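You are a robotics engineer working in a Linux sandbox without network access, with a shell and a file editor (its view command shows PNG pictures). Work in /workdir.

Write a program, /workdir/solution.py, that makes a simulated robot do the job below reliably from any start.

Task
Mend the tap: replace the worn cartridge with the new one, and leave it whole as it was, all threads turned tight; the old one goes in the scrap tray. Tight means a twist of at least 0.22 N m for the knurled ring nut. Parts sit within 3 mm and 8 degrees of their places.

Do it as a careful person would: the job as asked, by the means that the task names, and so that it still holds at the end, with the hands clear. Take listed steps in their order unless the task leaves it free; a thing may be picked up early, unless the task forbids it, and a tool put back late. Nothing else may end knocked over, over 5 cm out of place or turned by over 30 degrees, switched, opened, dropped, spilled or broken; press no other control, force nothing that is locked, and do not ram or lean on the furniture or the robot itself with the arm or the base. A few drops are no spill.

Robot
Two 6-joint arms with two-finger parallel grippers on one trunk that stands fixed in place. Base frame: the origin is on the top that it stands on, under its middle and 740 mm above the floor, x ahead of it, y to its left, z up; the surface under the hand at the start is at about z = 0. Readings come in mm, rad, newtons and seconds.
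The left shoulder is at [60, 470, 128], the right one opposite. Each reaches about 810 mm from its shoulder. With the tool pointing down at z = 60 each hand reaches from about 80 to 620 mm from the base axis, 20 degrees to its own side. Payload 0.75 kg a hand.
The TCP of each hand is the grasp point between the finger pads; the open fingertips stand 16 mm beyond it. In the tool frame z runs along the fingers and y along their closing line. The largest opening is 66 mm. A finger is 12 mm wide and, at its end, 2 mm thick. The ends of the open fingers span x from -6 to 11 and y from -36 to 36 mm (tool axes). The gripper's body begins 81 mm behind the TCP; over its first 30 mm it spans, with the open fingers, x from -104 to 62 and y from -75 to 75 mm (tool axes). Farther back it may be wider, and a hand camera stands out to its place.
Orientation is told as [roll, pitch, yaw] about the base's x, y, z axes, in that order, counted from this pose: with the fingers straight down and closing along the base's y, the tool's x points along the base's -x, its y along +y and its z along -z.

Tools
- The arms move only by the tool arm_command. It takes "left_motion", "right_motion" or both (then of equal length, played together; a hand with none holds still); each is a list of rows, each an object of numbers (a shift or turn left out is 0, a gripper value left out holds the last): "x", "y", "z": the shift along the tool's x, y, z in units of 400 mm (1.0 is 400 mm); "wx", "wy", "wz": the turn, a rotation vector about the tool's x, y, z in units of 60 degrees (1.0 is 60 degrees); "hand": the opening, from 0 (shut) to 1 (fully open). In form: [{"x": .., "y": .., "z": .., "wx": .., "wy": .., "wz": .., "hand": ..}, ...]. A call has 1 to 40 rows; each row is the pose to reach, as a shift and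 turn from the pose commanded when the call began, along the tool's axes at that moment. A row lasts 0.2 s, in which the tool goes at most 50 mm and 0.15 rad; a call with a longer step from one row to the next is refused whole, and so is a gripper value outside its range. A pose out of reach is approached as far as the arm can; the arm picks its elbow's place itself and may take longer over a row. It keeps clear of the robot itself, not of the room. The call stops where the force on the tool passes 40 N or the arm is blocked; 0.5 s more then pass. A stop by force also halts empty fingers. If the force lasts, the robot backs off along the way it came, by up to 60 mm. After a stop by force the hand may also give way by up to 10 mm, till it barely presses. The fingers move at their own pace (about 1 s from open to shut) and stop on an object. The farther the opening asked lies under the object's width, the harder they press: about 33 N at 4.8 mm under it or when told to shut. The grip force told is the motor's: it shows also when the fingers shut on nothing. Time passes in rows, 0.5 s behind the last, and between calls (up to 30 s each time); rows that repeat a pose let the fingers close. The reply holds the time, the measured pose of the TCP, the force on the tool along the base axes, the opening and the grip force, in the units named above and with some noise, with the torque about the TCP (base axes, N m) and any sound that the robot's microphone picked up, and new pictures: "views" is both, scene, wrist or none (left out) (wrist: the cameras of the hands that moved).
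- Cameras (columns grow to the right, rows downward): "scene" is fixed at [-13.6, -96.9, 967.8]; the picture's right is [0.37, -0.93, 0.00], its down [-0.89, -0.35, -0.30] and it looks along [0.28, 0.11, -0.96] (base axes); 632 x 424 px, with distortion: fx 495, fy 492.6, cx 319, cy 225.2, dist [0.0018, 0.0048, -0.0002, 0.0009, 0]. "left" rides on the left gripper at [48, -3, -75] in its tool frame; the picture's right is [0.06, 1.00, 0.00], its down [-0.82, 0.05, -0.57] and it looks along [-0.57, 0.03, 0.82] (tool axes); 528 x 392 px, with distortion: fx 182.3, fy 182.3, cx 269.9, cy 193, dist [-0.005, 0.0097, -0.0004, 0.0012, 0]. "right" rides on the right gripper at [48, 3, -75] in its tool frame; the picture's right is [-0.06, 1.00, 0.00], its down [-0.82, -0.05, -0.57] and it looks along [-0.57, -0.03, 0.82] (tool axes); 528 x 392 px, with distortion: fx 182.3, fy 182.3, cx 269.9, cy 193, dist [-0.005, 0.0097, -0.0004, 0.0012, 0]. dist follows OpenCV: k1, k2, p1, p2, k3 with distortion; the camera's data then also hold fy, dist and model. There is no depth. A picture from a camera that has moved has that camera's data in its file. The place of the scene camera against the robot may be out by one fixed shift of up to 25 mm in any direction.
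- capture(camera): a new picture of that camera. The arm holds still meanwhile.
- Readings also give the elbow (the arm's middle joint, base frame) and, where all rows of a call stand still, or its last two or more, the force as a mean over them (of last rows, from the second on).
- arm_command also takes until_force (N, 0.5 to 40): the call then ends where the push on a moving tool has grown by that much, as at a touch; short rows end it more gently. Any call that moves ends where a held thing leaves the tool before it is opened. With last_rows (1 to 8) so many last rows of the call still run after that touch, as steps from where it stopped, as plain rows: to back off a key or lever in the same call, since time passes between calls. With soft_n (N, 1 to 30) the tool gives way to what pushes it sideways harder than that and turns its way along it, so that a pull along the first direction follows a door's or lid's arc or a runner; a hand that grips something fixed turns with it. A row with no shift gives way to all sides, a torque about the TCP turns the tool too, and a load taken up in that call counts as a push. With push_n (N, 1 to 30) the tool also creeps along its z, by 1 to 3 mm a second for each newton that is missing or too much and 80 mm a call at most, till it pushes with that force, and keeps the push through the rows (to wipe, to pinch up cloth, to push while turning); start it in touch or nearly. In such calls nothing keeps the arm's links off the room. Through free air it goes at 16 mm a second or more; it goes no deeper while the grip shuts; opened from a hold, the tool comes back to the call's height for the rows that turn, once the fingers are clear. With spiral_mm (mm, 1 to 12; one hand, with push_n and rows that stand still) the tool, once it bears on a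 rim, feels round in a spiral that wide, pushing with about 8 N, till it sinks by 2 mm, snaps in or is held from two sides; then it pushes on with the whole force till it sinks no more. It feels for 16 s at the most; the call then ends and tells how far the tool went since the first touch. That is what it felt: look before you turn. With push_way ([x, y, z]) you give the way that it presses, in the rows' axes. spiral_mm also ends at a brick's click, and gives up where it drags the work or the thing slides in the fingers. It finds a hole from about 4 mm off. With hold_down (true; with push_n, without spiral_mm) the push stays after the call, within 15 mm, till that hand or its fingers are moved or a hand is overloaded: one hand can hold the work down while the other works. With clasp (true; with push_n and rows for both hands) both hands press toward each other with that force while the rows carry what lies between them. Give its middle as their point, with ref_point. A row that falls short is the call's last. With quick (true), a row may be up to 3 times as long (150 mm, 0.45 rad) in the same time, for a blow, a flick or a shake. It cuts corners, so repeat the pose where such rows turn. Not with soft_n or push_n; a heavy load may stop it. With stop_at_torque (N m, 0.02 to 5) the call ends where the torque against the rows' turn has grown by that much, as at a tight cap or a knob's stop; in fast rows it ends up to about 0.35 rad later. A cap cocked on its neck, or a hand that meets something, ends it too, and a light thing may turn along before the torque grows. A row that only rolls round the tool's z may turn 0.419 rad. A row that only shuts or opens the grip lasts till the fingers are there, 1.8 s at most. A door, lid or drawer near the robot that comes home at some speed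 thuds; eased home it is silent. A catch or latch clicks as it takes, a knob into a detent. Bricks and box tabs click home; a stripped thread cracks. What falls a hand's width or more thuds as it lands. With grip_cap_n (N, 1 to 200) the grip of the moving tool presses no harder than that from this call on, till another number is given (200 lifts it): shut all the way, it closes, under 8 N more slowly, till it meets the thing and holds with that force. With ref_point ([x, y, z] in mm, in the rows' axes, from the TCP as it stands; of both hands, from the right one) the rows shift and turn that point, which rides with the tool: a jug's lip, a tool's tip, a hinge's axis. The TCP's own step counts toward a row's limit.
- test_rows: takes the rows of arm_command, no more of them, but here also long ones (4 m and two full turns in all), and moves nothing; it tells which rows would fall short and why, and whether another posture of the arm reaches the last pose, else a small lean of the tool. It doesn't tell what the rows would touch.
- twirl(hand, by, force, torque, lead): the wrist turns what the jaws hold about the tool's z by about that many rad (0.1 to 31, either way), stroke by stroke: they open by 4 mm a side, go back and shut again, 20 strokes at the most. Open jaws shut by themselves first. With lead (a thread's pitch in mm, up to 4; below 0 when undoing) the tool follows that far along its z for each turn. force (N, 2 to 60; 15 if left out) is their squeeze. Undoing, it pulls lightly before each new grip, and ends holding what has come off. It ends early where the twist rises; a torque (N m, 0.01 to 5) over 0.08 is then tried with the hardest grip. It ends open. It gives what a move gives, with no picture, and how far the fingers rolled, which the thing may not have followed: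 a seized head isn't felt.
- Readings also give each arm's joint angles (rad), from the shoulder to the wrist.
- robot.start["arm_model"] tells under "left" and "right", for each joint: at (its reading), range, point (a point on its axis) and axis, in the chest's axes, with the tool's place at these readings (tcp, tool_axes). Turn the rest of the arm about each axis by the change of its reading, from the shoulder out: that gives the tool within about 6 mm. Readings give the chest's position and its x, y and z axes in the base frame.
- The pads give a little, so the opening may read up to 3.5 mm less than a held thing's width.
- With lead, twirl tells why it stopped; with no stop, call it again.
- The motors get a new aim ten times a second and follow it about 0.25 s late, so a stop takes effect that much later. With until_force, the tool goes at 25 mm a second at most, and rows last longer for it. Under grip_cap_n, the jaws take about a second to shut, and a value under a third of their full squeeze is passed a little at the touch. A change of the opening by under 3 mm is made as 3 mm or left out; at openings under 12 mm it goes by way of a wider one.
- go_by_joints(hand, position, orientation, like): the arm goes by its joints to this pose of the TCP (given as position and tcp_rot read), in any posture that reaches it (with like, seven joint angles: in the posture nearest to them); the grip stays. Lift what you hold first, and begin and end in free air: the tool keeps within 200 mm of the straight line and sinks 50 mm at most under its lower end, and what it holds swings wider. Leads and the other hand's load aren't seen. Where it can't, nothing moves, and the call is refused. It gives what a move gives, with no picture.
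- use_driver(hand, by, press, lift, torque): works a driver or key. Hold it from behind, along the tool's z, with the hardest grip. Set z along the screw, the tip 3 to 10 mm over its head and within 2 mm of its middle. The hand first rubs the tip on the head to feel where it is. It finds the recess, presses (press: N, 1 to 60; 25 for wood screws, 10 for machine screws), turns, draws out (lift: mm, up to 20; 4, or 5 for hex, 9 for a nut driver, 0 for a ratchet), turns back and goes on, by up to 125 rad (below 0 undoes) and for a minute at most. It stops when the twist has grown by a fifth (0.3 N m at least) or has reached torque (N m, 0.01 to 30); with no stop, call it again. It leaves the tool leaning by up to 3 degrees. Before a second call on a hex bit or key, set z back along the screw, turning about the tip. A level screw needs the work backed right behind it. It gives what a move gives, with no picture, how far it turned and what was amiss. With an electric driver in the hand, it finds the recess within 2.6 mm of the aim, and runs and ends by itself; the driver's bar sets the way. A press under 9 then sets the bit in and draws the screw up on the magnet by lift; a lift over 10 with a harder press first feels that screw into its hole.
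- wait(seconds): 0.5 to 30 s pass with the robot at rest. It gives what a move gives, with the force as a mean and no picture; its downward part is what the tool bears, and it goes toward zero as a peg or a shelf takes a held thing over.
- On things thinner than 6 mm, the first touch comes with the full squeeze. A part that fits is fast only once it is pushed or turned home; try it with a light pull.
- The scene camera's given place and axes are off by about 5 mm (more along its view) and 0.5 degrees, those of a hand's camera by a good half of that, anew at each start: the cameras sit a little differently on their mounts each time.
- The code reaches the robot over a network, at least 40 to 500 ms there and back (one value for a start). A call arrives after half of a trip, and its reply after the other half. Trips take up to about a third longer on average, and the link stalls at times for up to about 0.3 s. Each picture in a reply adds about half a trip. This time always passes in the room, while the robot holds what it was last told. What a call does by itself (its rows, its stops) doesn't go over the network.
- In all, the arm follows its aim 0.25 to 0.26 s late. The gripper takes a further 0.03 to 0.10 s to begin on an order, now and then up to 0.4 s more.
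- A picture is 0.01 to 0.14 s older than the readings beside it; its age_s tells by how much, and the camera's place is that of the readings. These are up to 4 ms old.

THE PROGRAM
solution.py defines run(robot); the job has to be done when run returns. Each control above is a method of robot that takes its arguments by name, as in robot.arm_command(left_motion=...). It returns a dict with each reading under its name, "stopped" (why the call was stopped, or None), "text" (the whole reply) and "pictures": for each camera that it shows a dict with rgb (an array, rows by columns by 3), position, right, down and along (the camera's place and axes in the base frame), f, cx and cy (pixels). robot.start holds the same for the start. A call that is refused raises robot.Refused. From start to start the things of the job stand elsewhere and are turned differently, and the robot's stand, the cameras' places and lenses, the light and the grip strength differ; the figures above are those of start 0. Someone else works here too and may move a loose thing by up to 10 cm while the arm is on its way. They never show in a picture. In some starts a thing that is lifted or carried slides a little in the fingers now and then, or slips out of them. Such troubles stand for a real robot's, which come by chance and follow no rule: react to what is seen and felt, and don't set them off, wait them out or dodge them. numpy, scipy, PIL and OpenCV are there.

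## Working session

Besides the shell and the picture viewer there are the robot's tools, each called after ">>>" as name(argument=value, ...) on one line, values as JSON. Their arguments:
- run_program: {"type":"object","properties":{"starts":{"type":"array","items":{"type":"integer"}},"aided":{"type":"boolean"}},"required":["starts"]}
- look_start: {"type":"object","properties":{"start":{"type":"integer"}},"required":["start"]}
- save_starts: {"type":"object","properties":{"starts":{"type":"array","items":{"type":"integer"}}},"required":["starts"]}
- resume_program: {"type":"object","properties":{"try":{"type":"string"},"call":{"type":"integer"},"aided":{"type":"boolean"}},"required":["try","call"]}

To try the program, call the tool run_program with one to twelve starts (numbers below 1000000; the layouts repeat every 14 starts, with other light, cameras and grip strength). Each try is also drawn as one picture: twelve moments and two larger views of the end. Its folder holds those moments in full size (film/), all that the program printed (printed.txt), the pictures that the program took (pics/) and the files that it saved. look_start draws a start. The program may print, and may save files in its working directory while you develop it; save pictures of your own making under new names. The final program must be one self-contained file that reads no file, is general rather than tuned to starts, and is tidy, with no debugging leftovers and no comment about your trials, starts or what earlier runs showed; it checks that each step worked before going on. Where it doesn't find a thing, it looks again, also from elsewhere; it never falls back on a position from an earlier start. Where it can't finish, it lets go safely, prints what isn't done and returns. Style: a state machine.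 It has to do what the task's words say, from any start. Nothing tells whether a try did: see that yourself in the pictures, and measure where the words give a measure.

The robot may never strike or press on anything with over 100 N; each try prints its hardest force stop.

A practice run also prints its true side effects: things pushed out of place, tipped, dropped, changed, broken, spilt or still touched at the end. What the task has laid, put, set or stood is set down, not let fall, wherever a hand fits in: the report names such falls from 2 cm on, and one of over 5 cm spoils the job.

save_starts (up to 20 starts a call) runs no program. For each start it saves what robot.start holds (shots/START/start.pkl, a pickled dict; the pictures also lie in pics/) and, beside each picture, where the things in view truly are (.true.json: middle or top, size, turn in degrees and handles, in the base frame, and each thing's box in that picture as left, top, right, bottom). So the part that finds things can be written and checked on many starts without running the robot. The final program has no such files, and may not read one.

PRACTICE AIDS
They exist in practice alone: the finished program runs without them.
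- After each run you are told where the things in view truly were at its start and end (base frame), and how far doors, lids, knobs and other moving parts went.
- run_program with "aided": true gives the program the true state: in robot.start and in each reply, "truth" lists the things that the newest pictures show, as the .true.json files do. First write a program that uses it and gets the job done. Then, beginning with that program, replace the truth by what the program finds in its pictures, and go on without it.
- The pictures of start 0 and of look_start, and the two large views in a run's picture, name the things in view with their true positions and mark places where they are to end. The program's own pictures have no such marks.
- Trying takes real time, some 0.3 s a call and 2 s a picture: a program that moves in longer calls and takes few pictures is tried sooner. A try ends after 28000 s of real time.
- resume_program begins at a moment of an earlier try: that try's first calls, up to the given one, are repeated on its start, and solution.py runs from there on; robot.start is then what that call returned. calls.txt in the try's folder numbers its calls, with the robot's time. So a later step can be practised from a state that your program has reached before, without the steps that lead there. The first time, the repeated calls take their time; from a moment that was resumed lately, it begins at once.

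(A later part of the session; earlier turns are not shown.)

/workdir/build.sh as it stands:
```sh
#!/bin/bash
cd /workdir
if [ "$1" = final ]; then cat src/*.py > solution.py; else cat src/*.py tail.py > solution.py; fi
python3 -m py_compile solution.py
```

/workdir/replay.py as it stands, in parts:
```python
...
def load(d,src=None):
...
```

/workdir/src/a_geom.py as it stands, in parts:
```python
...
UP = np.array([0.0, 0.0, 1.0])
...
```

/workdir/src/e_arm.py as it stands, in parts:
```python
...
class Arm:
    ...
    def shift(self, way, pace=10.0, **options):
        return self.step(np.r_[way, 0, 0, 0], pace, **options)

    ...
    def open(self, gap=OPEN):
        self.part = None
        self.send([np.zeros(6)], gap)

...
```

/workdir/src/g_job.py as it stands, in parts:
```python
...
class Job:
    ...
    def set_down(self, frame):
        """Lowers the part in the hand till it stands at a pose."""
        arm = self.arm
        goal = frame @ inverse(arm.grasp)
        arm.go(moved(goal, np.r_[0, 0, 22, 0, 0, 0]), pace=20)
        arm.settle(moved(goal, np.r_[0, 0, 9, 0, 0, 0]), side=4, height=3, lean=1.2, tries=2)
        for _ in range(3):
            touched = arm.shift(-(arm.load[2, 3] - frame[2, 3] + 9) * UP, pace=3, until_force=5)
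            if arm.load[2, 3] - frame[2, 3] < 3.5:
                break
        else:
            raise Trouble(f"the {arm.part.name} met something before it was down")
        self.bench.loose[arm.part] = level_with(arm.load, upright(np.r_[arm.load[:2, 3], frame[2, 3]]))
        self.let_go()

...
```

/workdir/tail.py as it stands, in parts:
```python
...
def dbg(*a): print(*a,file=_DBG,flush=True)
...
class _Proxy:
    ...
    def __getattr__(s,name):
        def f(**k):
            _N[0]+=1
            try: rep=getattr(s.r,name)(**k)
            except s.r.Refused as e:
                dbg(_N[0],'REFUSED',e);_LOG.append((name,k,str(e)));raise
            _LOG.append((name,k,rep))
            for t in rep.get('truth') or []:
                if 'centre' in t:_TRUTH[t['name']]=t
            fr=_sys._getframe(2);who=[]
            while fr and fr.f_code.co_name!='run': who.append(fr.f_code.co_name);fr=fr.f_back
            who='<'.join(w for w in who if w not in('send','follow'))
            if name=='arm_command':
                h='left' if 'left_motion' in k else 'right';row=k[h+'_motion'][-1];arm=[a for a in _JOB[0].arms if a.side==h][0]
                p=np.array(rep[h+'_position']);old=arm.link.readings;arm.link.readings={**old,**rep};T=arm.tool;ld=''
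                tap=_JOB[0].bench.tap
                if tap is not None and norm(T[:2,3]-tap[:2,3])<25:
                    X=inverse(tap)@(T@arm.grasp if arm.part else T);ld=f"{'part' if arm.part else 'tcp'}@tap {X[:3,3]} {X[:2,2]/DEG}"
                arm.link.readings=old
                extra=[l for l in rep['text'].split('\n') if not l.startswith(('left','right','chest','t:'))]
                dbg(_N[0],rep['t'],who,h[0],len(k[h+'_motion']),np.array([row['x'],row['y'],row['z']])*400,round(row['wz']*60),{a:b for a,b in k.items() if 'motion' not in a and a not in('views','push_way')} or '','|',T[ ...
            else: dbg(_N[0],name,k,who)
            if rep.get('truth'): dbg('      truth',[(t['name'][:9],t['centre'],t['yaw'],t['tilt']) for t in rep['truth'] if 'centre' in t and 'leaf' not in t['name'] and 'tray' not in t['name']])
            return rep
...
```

```bash
cd /workdir; grep -v truth runs/015_start0/debug.txt | sed -n '36,400p' | cut -c1-230
```

```text
=====   44.2 s  lift_off lever
21 45.5 step<slide_to<lift_off l 3 [ -0.   -0.1 -10.6] 0  | [219.8  51.7 144.5] -90 part@tap [ -0.4  -0.2 125.5] [0.4 0.3] F [ -1.3   1.  -14.7] Tz 0.0 gap 41.2  
22 46.6 step<slide_to<lift_off l 3 [-0.7 -1.4 -9.9] 0  | [219.9  52.3 158.3] -89 part@tap [ -0.8   0.  139.2] [-0.1  0.1] F [ 0.9 -2.6 -5.3] Tz 0.02 gap 41.2  heard: pop
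23 48.0 step<slide_to<lift_off l 4 [ -0.5  -0.6 -12.1] 0  | [221.5  51.9 171.9] -89 part@tap [ -0.3   1.8 152.8] [-0.3 -0.3] F [ 1.2 -2.9 -4.8] Tz 0.02 gap 41.2  
=====   48.0 s  deliver lever
=====   48.0 s  park lever
24 52.5 go<travel<park l 18 [ 92.7 135.2  90.1] -4  | [355.3 139.7  93.9] -86  F [ 0.4 -0.9  2.4] Tz -0.01 gap 41.2  
25 53.2 look<park l 1 [0. 0. 0.] 0  | [355.2 139.8  93.6] -86  F [ 1.5 -0.5  1.9] Tz -0.04 gap 41.2  
       find_held ['lever'] [ 0.7 -0.1 20.7] lean [ 0.7 -0.3] yaw 179.6 share [0.93] 136 rise 0 score 0.0
26 54.8 go<set_down<park l 4 [ 6.7  1.2 50.7] 0  | [354.7 144.7  43. ] -86  F [ 0.7 -0.4  1.8] Tz 0.01 gap 41.2  
27 55.8 step<settle<set_down<park l 2 [-1.   0.3 13.3] 1  | [354.6 144.1  28.8] -86  F [ 1.1 -1.2  2. ] Tz 0.05 gap 41.2  
28 57.4 step<shift<set_down<park l 7 [ 0.2  0.4 18.4] 0 {'until_force': 5} | [355.4 142.1  22.5] -87  F [ 1.4 -1.7 -1.6] Tz 0.05 gap 41.2 stopped in row 5 (left hand): the force on the tool changed by as much as was asked; the com
29 58.5 open<let_go<set_down<park l 1 [0. 0. 0.] 0  | [354.1 143.7  22.6] -87  F [-2.2  2.1 -1. ] Tz -0.02 gap 58.3  
30 59.7 go<let_go<set_down<park l 3 [  0.4  -1.5 -36. ] 0  | [351.9 146.5  50.6] -87  F [ 0.9  0.2 -5.2] Tz 0.01 gap 58.3  
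31 60.6 open<let_go<set_down<park l 1 [0. 0. 0.] 0  | [352.3 146.4  52.1] -87  F [ 0.8 -0.7 -4.9] Tz 0.02 gap 66.0  
=====   60.6 s  choose lever
=====   60.6 s  take_off shroud
32 64.3 go<travel<view_tap<take_off l 15 [ -82.1 -143.1 -119.7] 3  | [220.4  53.6 187.2] -89 tcp@tap [ -0.6   0.7 186.4] [1.1 1.1] F [-0.2 -1.2  4. ] Tz -0.04 gap 66.0  
33 65.1 look<view_tap<take_off l 1 [0. 0. 0.] 0  | [220.4  53.5 186.9] -89 tcp@tap [ -0.5   0.7 186.1] [1.1 1.1] F [-0.3 -1.1  5. ] Tz 0.0 gap 66.0  
       sight_tap [] [219.7  53.4   0.7] lean [-0.1  0.1] yaw -89.3 share [0.96, 0.2, 0.78] 142 rise 0 score 0.0
       fit_on_tap ['shroud'] [219.7  53.4  79.1] lean [-0.1 -0. ] yaw -89.3 share [0.79] 72 rise 0.43 score 0.0
       sight_tap [] [219.7  53.3   1. ] lean [-0.1  0.1] yaw -89.3 share [0.96, 0.11, 0.85, 0.81] 208 rise 0 score 0.0
       fit_on_tap ['shroud'] [219.7  53.4  79.1] lean [-0.1  0. ] yaw -89.4 share [0.79] 72 rise 0.06 score 0.0
34 66.7 go<take_hold<take_off l 5 [ 0.2 -0.3 70.7] 0  | [220.1  51.3 117.3] -89 tcp@tap [  2.3   0.5 116.3] [0.2 0.4] F [ 0.5 -0.1  2.5] Tz 0.0 gap 66.0  
35 67.7 step<settle<take_hold<take_off l 2 [ 1.6  2.1 10.2] 0  | [220.1  52.5 107. ] -89 tcp@tap [  1.    0.5 106. ] [-0.1 -0.1] F [ 0.  -0.7  2.8] Tz -0.02 gap 66.0  
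36 69.2 close_on<take_hold<take_off l 1 [0. 0. 0.] 0  | [220.1  52.6 106.7] -89 tcp@tap [  0.9   0.5 105.7] [-0.1 -0.1] F [-0.5 -0.1  6.8] Tz -0.04 gap 55.8  
=====   69.2 s  lift_off shroud
37 70.9 step<slide_to<lift_off l 6 [ -3.   -0.5 -23.6] 0  | [219.7  52.8 113. ] -89 part@tap [-0.5 -0.1 84.4] [0.7 0.3] F [-0.2 -1.  -4.9] Tz 0.01 gap 55.8  heard: pop
38 72.1 step<slide_to<lift_off l 3 [ -0.4  -0.5 -11.6] 0  | [220.1  51.4 125.7] -89 part@tap [ 1.4  0.5 97.1] [-0.3 -0.1] F [ 2.1 -3.6 -3.5] Tz -0.01 gap 55.8  
39 73.4 step<slide_to<lift_off l 4 [ -0.   -0.4 -12.7] 0  | [219.9  51.8 137.8] -89 part@tap [  1.    0.4 109.2] [-0.3 -0.1] F [ 0.4 -1.9 -5.5] Tz 0.0 gap 55.8  
40 74.8 step<slide_to<lift_off l 4 [ -0.   -0.3 -12.1] 0  | [220.1  51.4 149.4] -89 part@tap [  1.4   0.6 120.8] [-0.3 -0.1] F [ 0.7 -1.5 -4.7] Tz -0.02 gap 55.8  
41 76.0 step<slide_to<lift_off l 3 [  0.   -0.4 -11.6] 0  | [219.8  52.3 160.8] -89 part@tap [  0.5   0.3 132.2] [-0.2 -0.1] F [ 0.3 -0.8 -5.7] Tz 0.03 gap 55.8  
42 77.1 step<slide_to<lift_off l 3 [  0.   -0.2 -11.4] 0  | [218.9  52.5 172.7] -89 part@tap [  0.5  -0.7 144.1] [-0.4  0.2] F [-0.7 -0.5 -5. ] Tz 0.03 gap 55.8  
43 77.9 step<slide_to<lift_off l 1 [-0.4  0.7 -0.9] 0  | [220.6  52.4 182.1] -90 part@tap [  0.5   1.2 153.5] [-0.2 -0.3] F [-2.1  6.2 -4.3] Tz 0.02 gap 55.8  
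=====   77.9 s  deliver shroud
=====   77.9 s  park shroud
44 82.3 go<travel<park l 18 [ 106.8 -120.2   96. ] 8  | [101.1 158.9  95.2] -98  F [-0.1 -0.8  2.9] Tz 0.03 gap 55.8  
45 83.0 look<park l 1 [0. 0. 0.] 0  | [101.2 158.9  94.4] -98  F [ 0.3 -0.8  3.8] Tz 0.06 gap 55.8  
       find_held ['shroud'] [ 0.5 -0.  28.2] lean [ 0.9 -0.1] yaw 180.0 share [0.94] 54 rise 0 score 0.0
46 84.5 go<set_down<park l 4 [ 0.9 -0.4 44.2] 0  | [101.4 157.8  50.9] -98  F [-0.5 -0.4  3.8] Tz -0.04 gap 55.8  
47 85.5 step<settle<set_down<park l 2 [ 0.8 -1.7 13.8] 0  | [ 99.9 158.5  38.1] -98  F [ 0.3 -1.1  3.7] Tz 0.02 gap 55.8  
48 87.1 step<shift<set_down<park l 7 [-0.1  0.7 19.3] 0 {'until_force': 5} | [ 99.1 158.6  28.5] -98  F [0.3 0.4 0.2] Tz 0.03 gap 55.8 stopped in row 5 (left hand): the force on the tool changed by as much as was asked; the comman
49 88.1 open<let_go<set_down<park l 1 [0. 0. 0.] 0  | [ 98.4 158.6  28.3] -98  F [ 0.9 -2.5 -0.3] Tz -0.04 gap 65.7  
50 89.5 go<let_go<set_down<park l 4 [  0.7  -1.5 -44. ] 0  | [ 97.6 162.7  65.9] -98  F [ 1.3 -0.6 -5. ] Tz -0.01 gap 65.7  
51 90.2 open<let_go<set_down<park l 1 [0. 0. 0.] 0  | [ 97.6 162.5  66.1] -98  F [-0.3 -1.2 -5.8] Tz 0.03 gap 65.7  
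=====   90.2 s  choose shroud
=====   90.2 s  unscrew ring nut
52 93.7 go<travel<view_tap<unscrew l 14 [ -85.   133.  -118.2] -8  | [219.9  53.1 188.3] -89 tcp@tap [  0.5   0.5 187.3] [ 1.3 -0.2] F [ 0.5 -0.5  3.5] Tz -0.05 gap 65.7  
53 94.5 look<view_tap<unscrew l 1 [0. 0. 0.] 0  | [219.6  53.1 187.8] -89 tcp@tap [  0.5   0.2 186.8] [ 1.3 -0.2] F [ 1.3 -1.4  3.3] Tz -0.02 gap 65.7  
       sight_tap [] [219.8  53.4   0.9] lean [-0.1  0.1] yaw -89.5 share [0.96, 0.9, 0.75] 180 rise 0 score 0.0
       fit_on_tap ['ring nut'] [219.6  53.7  87.8] lean [0.  0.5] yaw -88.3 share [0.79] 108 rise 0.87 score 0.0
       sight_tap [] [219.8  53.4   1.1] lean [-0.2  0.1] yaw -89.5 share [0.96, 0.9, 0.75, 0.81] 285 rise 0 score 0.0
       fit_on_tap ['ring nut'] [219.6  53.7  88. ] lean [0.  0.5] yaw -90.8 share [0.81] 108 rise 0.88 score 0.0
54 98.7 go<travel<unscrew l 18 [ 1.1  0.1 14.4] 109  | [221.2  53.8 171.5] 162 tcp@tap [  0.    1.9 170.3] [-0.4 -0.1] F [ 1.2 -1.5  3.3] Tz -0.01 gap 65.7  
55 100.1 go<travel<unscrew l 4 [-0.  -0.1  3.4] 25  | [220.8  53.4 167.1] 137 tcp@tap [  0.4   1.5 165.9] [-0.2  0. ] F [ 1.  -2.1  3.5] Tz -0.02 gap 65.7  
56 101.4 go<take_hold<unscrew l 4 [-0.5 -0.4 51.1] 0  | [218.6  55.2 120.7] 136 tcp@tap [ -1.5  -0.9 119.6] [0.3 0.2] F [-0.2 -0.8  3.8] Tz 0.02 gap 65.7  
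57 102.4 step<settle<take_hold<unscrew l 2 [ 2.4 -1.  13.6] -1  | [218.8  51.9 105.1] 136 tcp@tap [  1.7  -0.7 103.9] [-0.  -0.3] F [ 0.  -0.8  3.7] Tz -0.08 gap 65.7  
58 103.2 step<settle<take_hold<unscrew l 1 [-1.1 -1.7 -8.5] 0  | [218.9  53.9 102.7] 137 tcp@tap [ -0.3  -0.6 101.5] [-0.4 -0.3] F [  4.1 -10.3   0.3] Tz 0.03 gap 65.7  
59 103.9 step<settle<take_hold<unscrew l 1 [ 3.   1.8 -7.5] 1  | [219.7  53.8 104.8] 136 tcp@tap [ -0.2   0.2 103.6] [-0.2 -0.3] F [ 0.4 -2.4 -5. ] Tz 0.05 gap 65.7  
60 104.7 step<settle<take_hold<unscrew l 1 [-1.3  0.7 -1. ] 0  | [221.2  54.2 106.6] 136 tcp@tap [ -0.5   1.8 105.5] [-0.2  0.1] F [ 1.1 -2.9 -3.7] Tz 0.0 gap 65.7  
61 105.4 step<settle<take_hold<unscrew l 1 [-2.5  1.5  1.6] 0  | [219.6  53.5 108.7] 136 tcp@tap [  0.2   0.1 107.6] [0.4 0. ] F [ 3.6 -9.6  0.4] Tz -0.01 gap 65.7  
62 106.2 step<settle<take_hold<unscrew l 1 [2.4 0.1 5.8] 0  | [218.5  52.9 109.9] 136 tcp@tap [  0.7  -0.9 108.8] [0.2 0.3] F [-2.6  8.1 -1.8] Tz 0.04 gap 65.7  
63 107.8 close_on<take_hold<unscrew l 1 [0. 0. 0.] 0  | [220.   53.3 110.1] 137 tcp@tap [  0.3   0.6 109. ] [0.2 0.5] F [-2.   9.8  0.4] Tz 0.01 gap 47.1  
64 111.2 roll<unscrew l 14 [0. 0. 0.] -309  | [219.5  53.5 110.8] 85 part@tap [-0.6  0.2 87.6] [ 0.6 -0.3] F [-1.9  3.9  0.2] Tz -0.05 gap 47.1  
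65 113.0 step<shift<unscrew l 6 [  0.6   0.  -16.3] 0  | [219.4  53.5 110.8] 86 part@tap [-0.7  0.1 87.6] [ 0.7 -0.3] F [  1.2  -0.8 -19. ] Tz 0.0 gap 47.1  
66 114.7 step<shift<unscrew l 6 [-2.9  1.1 15.8] 0  | [219.5  53.5 110.8] 86 part@tap [-0.7  0.2 87.6] [ 0.7 -0.3] F [ 3.  -5.6  3. ] Tz -0.07 gap 47.1  
67 116.1 open<unscrew l 1 [0. 0. 0.] 0  | [219.5  53.6 110.8] 86 tcp@tap [  0.1  -0.  109.7] [-0.3  0.4] F [-0.1  1.4 -0.5] Tz -0.02 gap 66.0  
68 119.5 roll<unscrew l 14 [0. 0. 0.] 309  | [218.5  52.5 110.7] 137 tcp@tap [  1.1  -1.  109.6] [-0.1  0.3] F [ 0.7 -0.3  1.2] Tz -0.01 gap 66.0  
69 120.3 step<settle<unscrew l 1 [ 0.2 -1.9  0.8] 0  | [218.2  53.2 110.2] 136 tcp@tap [  0.5  -1.3 109.1] [-0.   0.1] F [ 1.2 -4.5  2.1] Tz -0.02 gap 66.0  
70 121.2 step<settle<unscrew l 1 [ 0.6 -1.3  2.6] -1  | [219.6  54.  108.1] 136 tcp@tap [ -0.3   0.2 107. ] [-0.   0.1] F [ 0.8 -3.4  2.3] Tz -0.03 gap 66.0  
71 122.9 close_on<unscrew l 1 [0. 0. 0.] 0  | [219.6  54.  108.1] 136 tcp@tap [ -0.3   0.2 107. ] [-0.  0.] F [ 0.  -2.   3.8] Tz 0.04 gap 48.0  
72 126.3 roll<unscrew l 14 [0. 0. 0.] -309  | [219.8  52.4 108.8] 85 part@tap [ 1.6  0.3 88.8] [-0.6 -0. ] F [-0.1 -2.5  5.5] Tz -0.05 gap 47.4  
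73 128.3 step<shift<unscrew l 7 [  3.   -0.9 -19.3] 0  | [219.5  53.3 110.6] 86 part@tap [ 0.5  0.  90.6] [-0.2  0.1] F [ -1.4   1.9 -19.3] Tz 0.0 gap 47.4  
74 130.1 step<shift<unscrew l 6 [-3.   1.  17.6] 0  | [219.6  53.4 110.5] 86 part@tap [ 0.4  0.1 90.5] [-0.2  0.1] F [ 0.7 -3.6  8.1] Tz -0.03 gap 47.4  
75 131.6 open<unscrew l 1 [0. 0. 0.] 0  | [219.6  53.4 110.5] 86 tcp@tap [  0.3   0.2 109.3] [ 0.2 -0. ] F [-0.9  2.  -0.3] Tz -0.02 gap 66.0  
76 135.0 roll<unscrew l 14 [0. 0. 0.] 310  | [221.1  53.7 110.1] 137 tcp@tap [ -0.    1.7 109. ] [0.2 0.1] F [ 2.  -3.3  1.6] Tz -0.03 gap 66.0  
77 136.0 step<settle<unscrew l 1 [-3.3  2.9  0.8] 1  | [217.1  53.8 108.5] 136 tcp@tap [ -0.2  -2.3 107.4] [-0.2  0.1] F [-1.1  1.1 -0.4] Tz 0.01 gap 66.0  
78 136.7 step<settle<unscrew l 1 [ 4.2 -0.5 -3.6] 0  | [217.5  53.8 109.6] 136 tcp@tap [ -0.2  -1.9 108.4] [-0.1 -0.3] F [-3.3  7.2 -1.6] Tz -0.01 gap 66.0  
79 137.5 step<settle<unscrew l 1 [ 1.9 -1.3  0.1] -1  | [219.9  53.4 110.6] 136 tcp@tap [  0.3   0.4 109.5] [0.  0.1] F [-2.9  7.4 -1.8] Tz 0.01 gap 66.0  
80 139.1 close_on<unscrew l 1 [0. 0. 0.] 0  | [220.4  52.9 111. ] 136 tcp@tap [  0.8   1.  109.9] [0.1 0.2] F [-2.6  6.8  2.2] Tz 0.01 gap 48.4  
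81 142.5 roll<unscrew l 14 [0. 0. 0.] -309  | [219.8  51.8 111.7] 85 part@tap [ 0.7  0.5 90. ] [-0.1 -0.1] F [0.7 0.6 6.1] Tz 0.0 gap 47.7  
82 144.2 step<shift<unscrew l 6 [  0.4   0.3 -16.8] 0  | [219.8  52.2 113.1] 86 part@tap [ 0.2  0.4 91.4] [ 0.2 -0.1] F [  0.9  -5.6 -13.5] Tz 0.01 gap 47.4  
83 146.0 step<shift<unscrew l 6 [-2.9  1.  17.3] 0  | [219.9  52.2 113.1] 86 part@tap [ 0.2  0.5 91.4] [ 0.1 -0.1] F [ 0.8 -1.9  6.8] Tz 0.02 gap 47.4  
84 147.4 open<unscrew l 1 [0. 0. 0.] 0  | [219.9  52.2 113.1] 86 tcp@tap [  1.5   0.4 112. ] [-0.   0.1] F [-0.2  1.2 -0.9] Tz 0.0 gap 65.4  
85 150.8 roll<unscrew l 14 [0. 0. 0.] 310  | [221.6  53.7 111.6] 137 tcp@tap [ -0.    2.1 110.5] [-0.1  0.1] F [-2.4  5.3  0.7] Tz -0.01 gap 65.4  
86 151.8 step<settle<unscrew l 2 [-2.4  4.4 -8.7] 1  | [218.3  52.7 111.7] 136 tcp@tap [  0.9  -1.2 110.5] [ 0.1 -0.2] F [ 3.5 -9.8  0.3] Tz 0.02 gap 65.4  
87 152.6 step<settle<unscrew l 1 [ 1.2 -3.7  1. ] -1  | [218.5  52.3 111.6] 136 tcp@tap [  1.3  -0.9 110.5] [0.3 0.4] F [ 4.  -9.6  0.8] Tz 0.01 gap 65.4  
88 153.3 step<settle<unscrew l 1 [ 2.3 -0.2  6. ] 0  | [220.7  53.3 112.1] 136 tcp@tap [  0.4   1.3 110.9] [0.4 0. ] F [-2.7  6.7 -1.8] Tz 0.02 gap 65.4  
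89 154.1 step<settle<unscrew l 1 [-1.3  1.   1.5] 0  | [220.6  53.9 111.5] 136 tcp@tap [ -0.2   1.1 110.3] [-0.  -0.1] F [-3.3  8.9 -1.4] Tz 0.02 gap 65.4  
90 154.8 step<settle<unscrew l 1 [-2.7 -0.1  2.6] 0  | [220.   54.  110.6] 137 tcp@tap [ -0.3   0.5 109.5] [-0.1  0.1] F [ 0.2 -1.7  1.4] Tz 0.02 gap 65.4  
91 156.5 close_on<unscrew l 1 [0. 0. 0.] 0  | [219.6  54.1 110.5] 136 tcp@tap [ -0.4   0.1 109.4] [-0.2  0.3] F [ 3.1 -5.9  5.9] Tz -0.02 gap 48.7  
92 159.9 roll<unscrew l 14 [0. 0. 0.] -309  | [220.2  54.2 111.1] 85 part@tap [-0.4  0.7 91.1] [0.3 0.1] F [ 1.1 -1.   6.4] Tz 0.01 gap 48.7  
93 161.8 step<shift<unscrew l 7 [  2.8  -1.  -18.3] 0  | [219.4  54.4 114.7] 86 part@tap [-0.7 -0.1 94.7] [0.5 0.2] F [ 1.8 -3.9 -5.4] Tz -0.01 gap 48.7  
=====  161.8 s  lift_off ring nut
94 163.0 step<slide_to<lift_off l 3 [  0.6   0.4 -10. ] 0  | [219.4  53.6 123.4] 86 part@tap [  0.3   0.  103.4] [0.1 0. ] F [ 0.1 -1.  -5.6] Tz 0.06 gap 48.7  
95 164.1 step<slide_to<lift_off l 3 [ -0.1  -0.2 -10.3] 0  | [219.   54.3 134.4] 86 part@tap [ -0.3  -0.2 114.4] [-0.3 -0.2] F [ 0.3 -1.5 -5.4] Tz -0.03 gap 48.7  
96 165.5 step<slide_to<lift_off l 4 [  0.3  -0.6 -12.7] 0  | [219.2  53.2 146.9] 86 part@tap [  0.8  -0.1 126.9] [-0.3 -0.2] F [ 0.3 -1.1 -6. ] Tz 0.02 gap 48.7  
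97 166.9 step<slide_to<lift_off l 4 [ -0.1  -0.1 -12.5] 0  | [219.7  52.7 160.5] 86 part@tap [  1.4   0.4 140.5] [-0.4  0.1] F [ 1.1 -0.9 -6.1] Tz 0.01 gap 48.7  
98 168.2 step<slide_to<lift_off l 4 [  0.7   1.7 -13.5] 0  | [219.8  52.8 173.3] 86 part@tap [  1.4   0.5 153.3] [-0.3  0.2] F [ 0.2 -1.  -6. ] Tz 0.01 gap 48.7  
=====  168.2 s  deliver ring nut
=====  168.2 s  park ring nut
99 172.6 go<travel<park l 18 [-170.4  -16.8   91.3] 2  | [251.8 214.3  92.6] 84  F [ 0.4 -1.1  1.8] Tz -0.03 gap 48.7  
100 173.4 look<park l 1 [0. 0. 0.] 0  | [251.8 214.4  92.3] 84  F [0.3 0.1 3.5] Tz -0.05 gap 48.7  
       find_held ['ring nut'] [ 0.4 -0.  19.9] lean [ 1.4 -0.3] yaw 47.5 share [0.86] 83 rise 0 score 0.0
101 174.9 go<set_down<park l 4 [-8.7  2.6 50.1] -1  | [248.  222.1  41.9] 84  F [ 0.2 -2.   2.7] Tz -0.05 gap 48.7  
102 175.9 step<settle<set_down<park l 2 [ 0.4 -2.4 13. ] 0  | [249.7 220.9  27.8] 84  F [-0.3 -0.7  2.7] Tz -0.06 gap 48.7  
103 177.3 step<shift<set_down<park l 6 [-1.1 -0.1 18. ] 0 {'until_force': 5} | [249.3 220.7  21.2] 84  F [-2.4  1.4 -0.1] Tz -0.01 gap 48.7 stopped in row 4 (left hand): the force on the tool changed by as much as was asked; the c
104 178.3 open<let_go<set_down<park l 1 [0. 0. 0.] 0  | [250.  221.6  21.4] 84  F [ 1.1 -1.6 -0.2] Tz 0.04 gap 65.7  
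105 179.5 go<let_go<set_down<park l 3 [  1.5   0.8 -39. ] 0  | [247.1 224.6  53.6] 84  F [ 0.2  0.6 -5.1] Tz 0.02 gap 65.7  
106 180.2 open<let_go<set_down<park l 1 [0. 0. 0.] 0  | [247.1 224.6  53.9] 84  F [-0.5 -0.9 -5.2] Tz -0.01 gap 65.7  
=====  180.2 s  choose ring nut
=====  180.2 s  take_off worn cartridge
107 184.6 go<travel<view_tap<take_off l 18 [  92.4    9.3 -130. ] 93  | [232.9 137.1 193.1] -7  F [-3.4  5.4 -4.2] Tz 0.01 gap 65.7  
108 188.2 go<travel<view_tap<take_off l 15 [ -0.  -82.2  10. ] 82  | [222.2  54.3 188.2] -90 tcp@tap [ -0.4   3.  187.1] [0.6 0.9] F [ 0.4 -1.6  3.5] Tz -0.01 gap 65.7  
109 188.9 look<view_tap<take_off l 1 [0. 0. 0.] 0  | [222.2  54.4 187.9] -90 tcp@tap [ -0.5   3.  186.8] [0.6 0.9] F [ 0.2 -1.2  3.6] Tz -0.03 gap 65.7  
       sight_tap [] [219.8  53.6   1.1] lean [-0.2  0. ] yaw -89.5 share [1.0, 0.81] 180 rise 0 score 0.0
       fit_on_tap ['worn cartridge'] [219.7  53.6  79.2] lean [0.  0.3] yaw -89.6 share [0.67] 144 rise 0.07 score 0.0
       sight_tap [] [219.8  53.6   1.1] lean [-0.1  0.1] yaw -89.5 share [1.0, 0.8, 0.65] 296 rise 0 score 0.0
       fit_on_tap ['worn cartridge'] [219.7  53.7  79.2] lean [0.  0.3] yaw -89.5 share [0.68] 144 rise 0.1 score 0.0
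110 190.6 go<take_hold<take_off l 5 [-0.8 -1.9 62.7] 0  | [220.2  50.7 124.8] -90 tcp@tap [  3.2   0.6 123.7] [ 0.4 -0. ] F [ 0.4 -1.3  3.7] Tz -0.01 gap 65.7  
111 191.5 step<settle<take_hold<take_off l 1 [2.  0.3 8.6] -1  | [219.   52.8 115.4] -89 tcp@tap [  1.   -0.6 114.3] [ 0.3 -0.2] F [-0.1  2.   2.2] Tz 0.03 gap 65.7  
112 192.7 close_on<take_hold<take_off l 1 [0. 0. 0.] 0  | [220.   53.3 113.1] -89 tcp@tap [  0.5   0.4 112. ] [-0.1 -0.1] F [-0.9  1.5  0.6] Tz 0.0 gap 33.5  
=====  192.7 s  lift_off worn cartridge
113 194.4 step<slide_to<lift_off l 6 [ -2.1  -0.2 -21.7] 0  | [219.6  53.8 115.4] -89 part@tap [-0.6 -0.1 80.4] [0.2 0.3] F [  1.1  -3.9 -18.5] Tz 0.01 gap 33.5  
114 195.6 step<slide_to<lift_off l 3 [ -0.5  -0.3 -10. ] 0  | [219.3  54.1 121.6] -89 part@tap [-1.2 -0.2 86.6] [ 0.8 -0. ] F [  2.8  -5.6 -18.3] Tz 0.01 gap 33.5  
115 196.8 step<slide_to<lift_off l 3 [  0.5   1.2 -10.4] 0  | [218.3  54.5 142.3] -89 part@tap [ -0.8  -1.  107.3] [-0.6 -0.3] F [ 1.  -1.6 -5.9] Tz -0.02 gap 33.5  
=====  196.8 s  deliver worn cartridge
=====  196.8 s  park worn cartridge
116 200.5 go<travel<park l 15 [-132.9  -88.    51.6] 32  | [133.  -84.2 101. ] -120  F [  2.3 -13.4   2.2] Tz -0.03 gap 33.5  
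117 201.2 look<park l 1 [0. 0. 0.] 0  | [133.  -84.4 100.1] -120  F [  1.6 -14.1   1.1] Tz -0.03 gap 33.5  
       find_held ['worn cartridge'] [-0.5  0.  34.6] lean [ 2.1 -0. ] yaw -179.6 share [0.8] 111 rise 0 score 0.0
118 202.8 go<set_down<park l 4 [ 1.9 -4.5 43.6] 0  | [130.5 -81.5  69.1] -121  F [ 0.6 -2.3  2.8] Tz -0.02 gap 33.5  
119 203.9 step<settle<set_down<park l 3 [-0.8 -1.9 25.5] 1  | [127.4 -80.   45.4] -121  F [ 1.  -0.7  1.9] Tz 0.0 gap 33.5  
120 205.7 step<shift<set_down<park l 8 [ 0.8 -0.3 21.9] 0 {'until_force': 5} | [127.5 -79.   35.3] -121  F [-0.8  7.3 -2. ] Tz -0.04 gap 33.5 stopped in row 6 (left hand): the force on the tool changed by as much as was asked; the
121 207.1 open<let_go<set_down<park l 1 [0. 0. 0.] 0  | [127.5 -78.7  35.3] -121  F [-0.3 -2.6 -0.1] Tz -0.03 gap 51.5  
122 208.4 go<let_go<set_down<park l 4 [  1.5  -1.8 -54. ] 0  | [126.9 -78.2  80.8] -121  F [-0.7  5.6 -3.1] Tz 0.0 gap 51.5  
123 209.4 open<let_go<set_down<park l 1 [0. 0. 0.] 0  | [126.9 -78.2  81.5] -121  F [ 0.4 -1.1 -1.1] Tz -0.01 gap 66.0  
=====  209.4 s  choose worn cartridge
=====  209.4 s  fetch worn cartridge
124 213.6 go<stand_aside<use<fetch l 16 [ 399.4 -150.7 -196.1] -31  | [219.7 333.3 296.6] -90  F [ 0.3 -0.7 -4. ] Tz 0.04 gap 66.0  
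125 216.4 go<travel<fetch r 11 [-239.6   92.   161.2] 14  | [130.7 -80.6 146.4] 73  F [-0.7 -7.5 -1.5] Tz 0.04 gap 66.0  
126 217.1 look<fetch r 1 [0. 0. 0.] 0  | [130.7 -79.8 146.4] 73  F [-1.  -7.1 -1.1] Tz 0.03 gap 66.0  
       find_standing ['worn cartridge'] [131.4 -79.9   7.6] lean [0.2 0. ] yaw 0.0 share [0.79] 150 rise 0 score 0.79
127 219.1 go<travel<fetch r 6 [-2.9  1.1 59.4] 1  | [130.6 -77.3  89.9] 72  F [1.2 0.4 2.5] Tz 0.06 gap 66.0  
128 219.8 look<fetch r 1 [0. 0. 0.] 0  | [130.6 -77.4  89.6] 72  F [0.4 0.2 3.4] Tz 0.06 gap 66.0  
       find_standing ['worn cartridge'] [132.4 -79.    7.2] lean [ 0.1 -0.4] yaw 0.0 share [0.81] 138 rise 0 score 0.81
129 221.2 go<take_hold<fetch r 3 [-1.2 -1.7 36.2] 0  | [132.3 -78.8  53.1] 72  F [0.6 0.9 3.9] Tz -0.03 gap 66.0  
130 221.9 step<settle<take_hold<fetch r 1 [-1.6  0.4  8.7] -1  | [132.3 -78.2  44. ] 72  F [ 0.2 -0.1  3.2] Tz 0.0 gap 66.0  
131 223.1 close_on<take_hold<fetch r 1 [0. 0. 0.] 0  | [132.6 -78.1  43.2] 72  F [0.2 0.1 4. ] Tz -0.02 gap 33.5  
132 224.4 go<fetch r 4 [  1.3  -1.5 -24.8] 0  | [133.2 -81.5  57.5] 72  F [-0.9  0.9 -6.1] Tz -0.04 gap 33.5  
=====  224.4 s  deliver worn cartridge
=====  224.4 s  scrap worn cartridge
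133 227.4 go<travel<scrap r 12 [ 131.1 -119.2 -128.1] -11  | [ 219.2 -226.5  197. ] 83  F [ 0.5  0.4 -5.6] Tz -0.04 gap 33.5  
134 228.2 look<scrap r 1 [0. 0. 0.] 0  | [ 219.2 -226.6  197.5] 83  F [ 0.3  1.5 -4.4] Tz 0.0 gap 33.5  
       find_held ['worn cartridge'] [-0.6 -0.5 37.9] lean [0.9 0.2] yaw -107.8 share [0.77] 114 rise 0 score 0.0
135 230.9 go<travel<scrap r 8 [ 27.4  -3.5 106.4] -1  | [ 222.9 -255.7  103.3] 83  F [-0.1  0.6  2.7] Tz -0.03 gap 33.5  
136 232.1 go<set_down<scrap r 3 [ 1.2  1.1 39. ] 0  | [ 222.  -259.    62.3] 84  F [0.3 1.  2.6] Tz -0.06 gap 33.5  
137 233.1 step<settle<set_down<scrap r 2 [-3.   2.  11.2] 0  | [ 221.7 -257.    51.3] 83  F [1.1 1.  2.6] Tz 0.06 gap 33.5  
138 234.4 step<shift<set_down<scrap r 7 [-1.1 -0.1 18.7] 0 {'until_force': 5} | [ 222.8 -255.7   47.3] 83  F [ 1.8  1.5 -1.1] Tz 0.02 gap 33.5 stopped in row 4 (right hand): the force on the tool changed by as much as was asked; t
139 235.6 step<shift<set_down<scrap r 5 [-0.8 -0.  14.3] 0 {'until_force': 5} | [ 222.8 -255.7   47.3] 83  F [2.1 2.6 0.5] Tz -0.02 gap 33.5 stopped in row 3 (right hand): the force on the tool changed by as much as was asked; the
140 236.8 step<shift<set_down<scrap r 5 [-0.9 -0.  14.2] 0 {'until_force': 5} | [ 222.5 -256.1   47.2] 83  F [2.7 2.9 1.4] Tz 0.04 gap 33.5 stopped in row 3 (right hand): the force on the tool changed by as much as was asked; the 
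===== Traceback (most recent call last):
  File "solution.py", line 1410, in run
    _JOB[0]=Job(_Proxy(robot));_JOB[0].run()
                               ~~~~~~~~~~~^^
  File "solution.py", line 1017, in run
    state = state()
  File "solution.py", line 1288, in scrap
    self.set_down(frame)
    ~~~~~~~~~~~~~^^^^^^^
  File "solution.py", line 1116, in set_down
    raise Trouble(f"the {arm.part.name} met something before it was down")
<run_path>.Trouble: the worn cartridge met something before it was down

===== cpu 18
```

```bash
cd /workdir; cat > ed.py <<'E'
def sub(f,a,b,c=1):
    f='/workdir/src/'+f if '/' not in f and f[1]=='_' else f
    s=open(f).read();assert a in s,(f,a);open(f,'w').write(s.replace(a,b,c))
E
python3 - <<'E'
from ed import sub
sub('g_job.py','''        for _ in range(3):
            touched = arm.shift(-(arm.load[2, 3] - frame[2, 3] + 9) * UP, pace=3, until_force=5)
            if arm.load[2, 3] - frame[2, 3] < 3.5:
                break
        else:
''','''        for _ in range(4):
            before = arm.load[2, 3] - frame[2, 3]
            touched = arm.shift(-(max(before, 0) + 9) * UP, pace=3, until_force=5)
            height = arm.load[2, 3] - frame[2, 3]
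            if touched and (height < 2.5 or before - height < 0.7 and height < 12):
                break
        else:
''')
sub('tail.py',"            if rep.get('truth'): dbg(","            if 0: dbg(")
sub('tail.py',"rep['stopped'] or '',' '.join(extra)[:300]","(rep['stopped'] or '').replace('the force on the tool changed by as much as was asked','FORCE')[:150],' '.join(extra)[:300]")
E
./build.sh
```

```text
(no output)
```

>>> run_program(starts=[0], aided=true)

```text
start 0: the program ran to its end; ended at 487 s after 301 calls; force stops 0; side effects: none; picture: runs/016_start0/film.png
truly, at the start (base frame, mm): new cartridge middle [325.0, 1.0, 31.0], turned 120.0 degrees; chrome shroud middle [215.0, 50.0, 99.0], turned -90.0 degrees; tap lever middle [215.0, 18.0, 137.0], turned -90.0 degrees; scrap tray top [212.0, -259.0, 4.0], turned -172.0 degrees; scrap tray middle [212.0, -259.0, 15.0], turned -172.0 degrees; mixer tap leaflet middle [569.0, -110.0, 133.0], turned -110.0 degrees
truly, at the end (base frame, mm): chrome shroud middle [215.0, 50.0, 100.0], turned -91.0 degrees; tap lever middle [215.0, 18.0, 137.0], turned -90.0 degrees; worn cartridge middle [209.0, -264.0, 35.0], turned -110.0 degrees; scrap tray top [212.0, -259.0, 4.0], turned -172.0 degrees; scrap tray middle [212.0, -259.0, 15.0], turned -172.0 degrees
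   0.0 s  survey 
  24.3 s  choose 
  24.3 s  take_off lever
  43.2 s  lift_off lever
  47.2 s  deliver lever
  47.2 s  park lever
  59.8 s  choose lever
  59.8 s  take_off shroud
  68.4 s  lift_off shroud
  76.9 s  deliver shroud
  76.9 s  park shroud
  89.3 s  choose shroud
  89.3 s  unscrew ring nut
 152.9 s  lift_off ring nut
 159.3 s  deliver ring nut
 159.3 s  park ring nut
 171.1 s  choose ring nut
 171.1 s  take_off worn cartridge
 183.5 s  lift_off worn cartridge
 187.6 s  deliver worn cartridge
 187.6 s  park worn cartridge
 200.0 s  choose worn cartridge
 200.0 s  fetch worn cartridge
 216.9 s  deliver worn cartridge
 216.9 s  scrap worn cartridge
 231.4 s  choose worn cartridge
 231.4 s  fetch new cartridge
 247.4 s  deliver new cartridge
 247.4 s  put_on new cartridge
 278.9 s  choose new cartridge
 278.9 s  fetch ring nut
 293.4 s  deliver ring nut
 293.4 s  put_on ring nut
 334.0 s  choose ring nut
 334.0 s  tighten ring nut
 400.1 s  choose ring nut
 400.1 s  fetch shroud
 412.1 s  deliver shroud
 412.1 s  put_on shroud
 442.3 s  choose shroud
 442.3 s  fetch lever
 457.2 s  deliver lever
 457.2 s  put_on lever
 483.5 s  choose lever
 483.5 s  finish 
cpu 22
```

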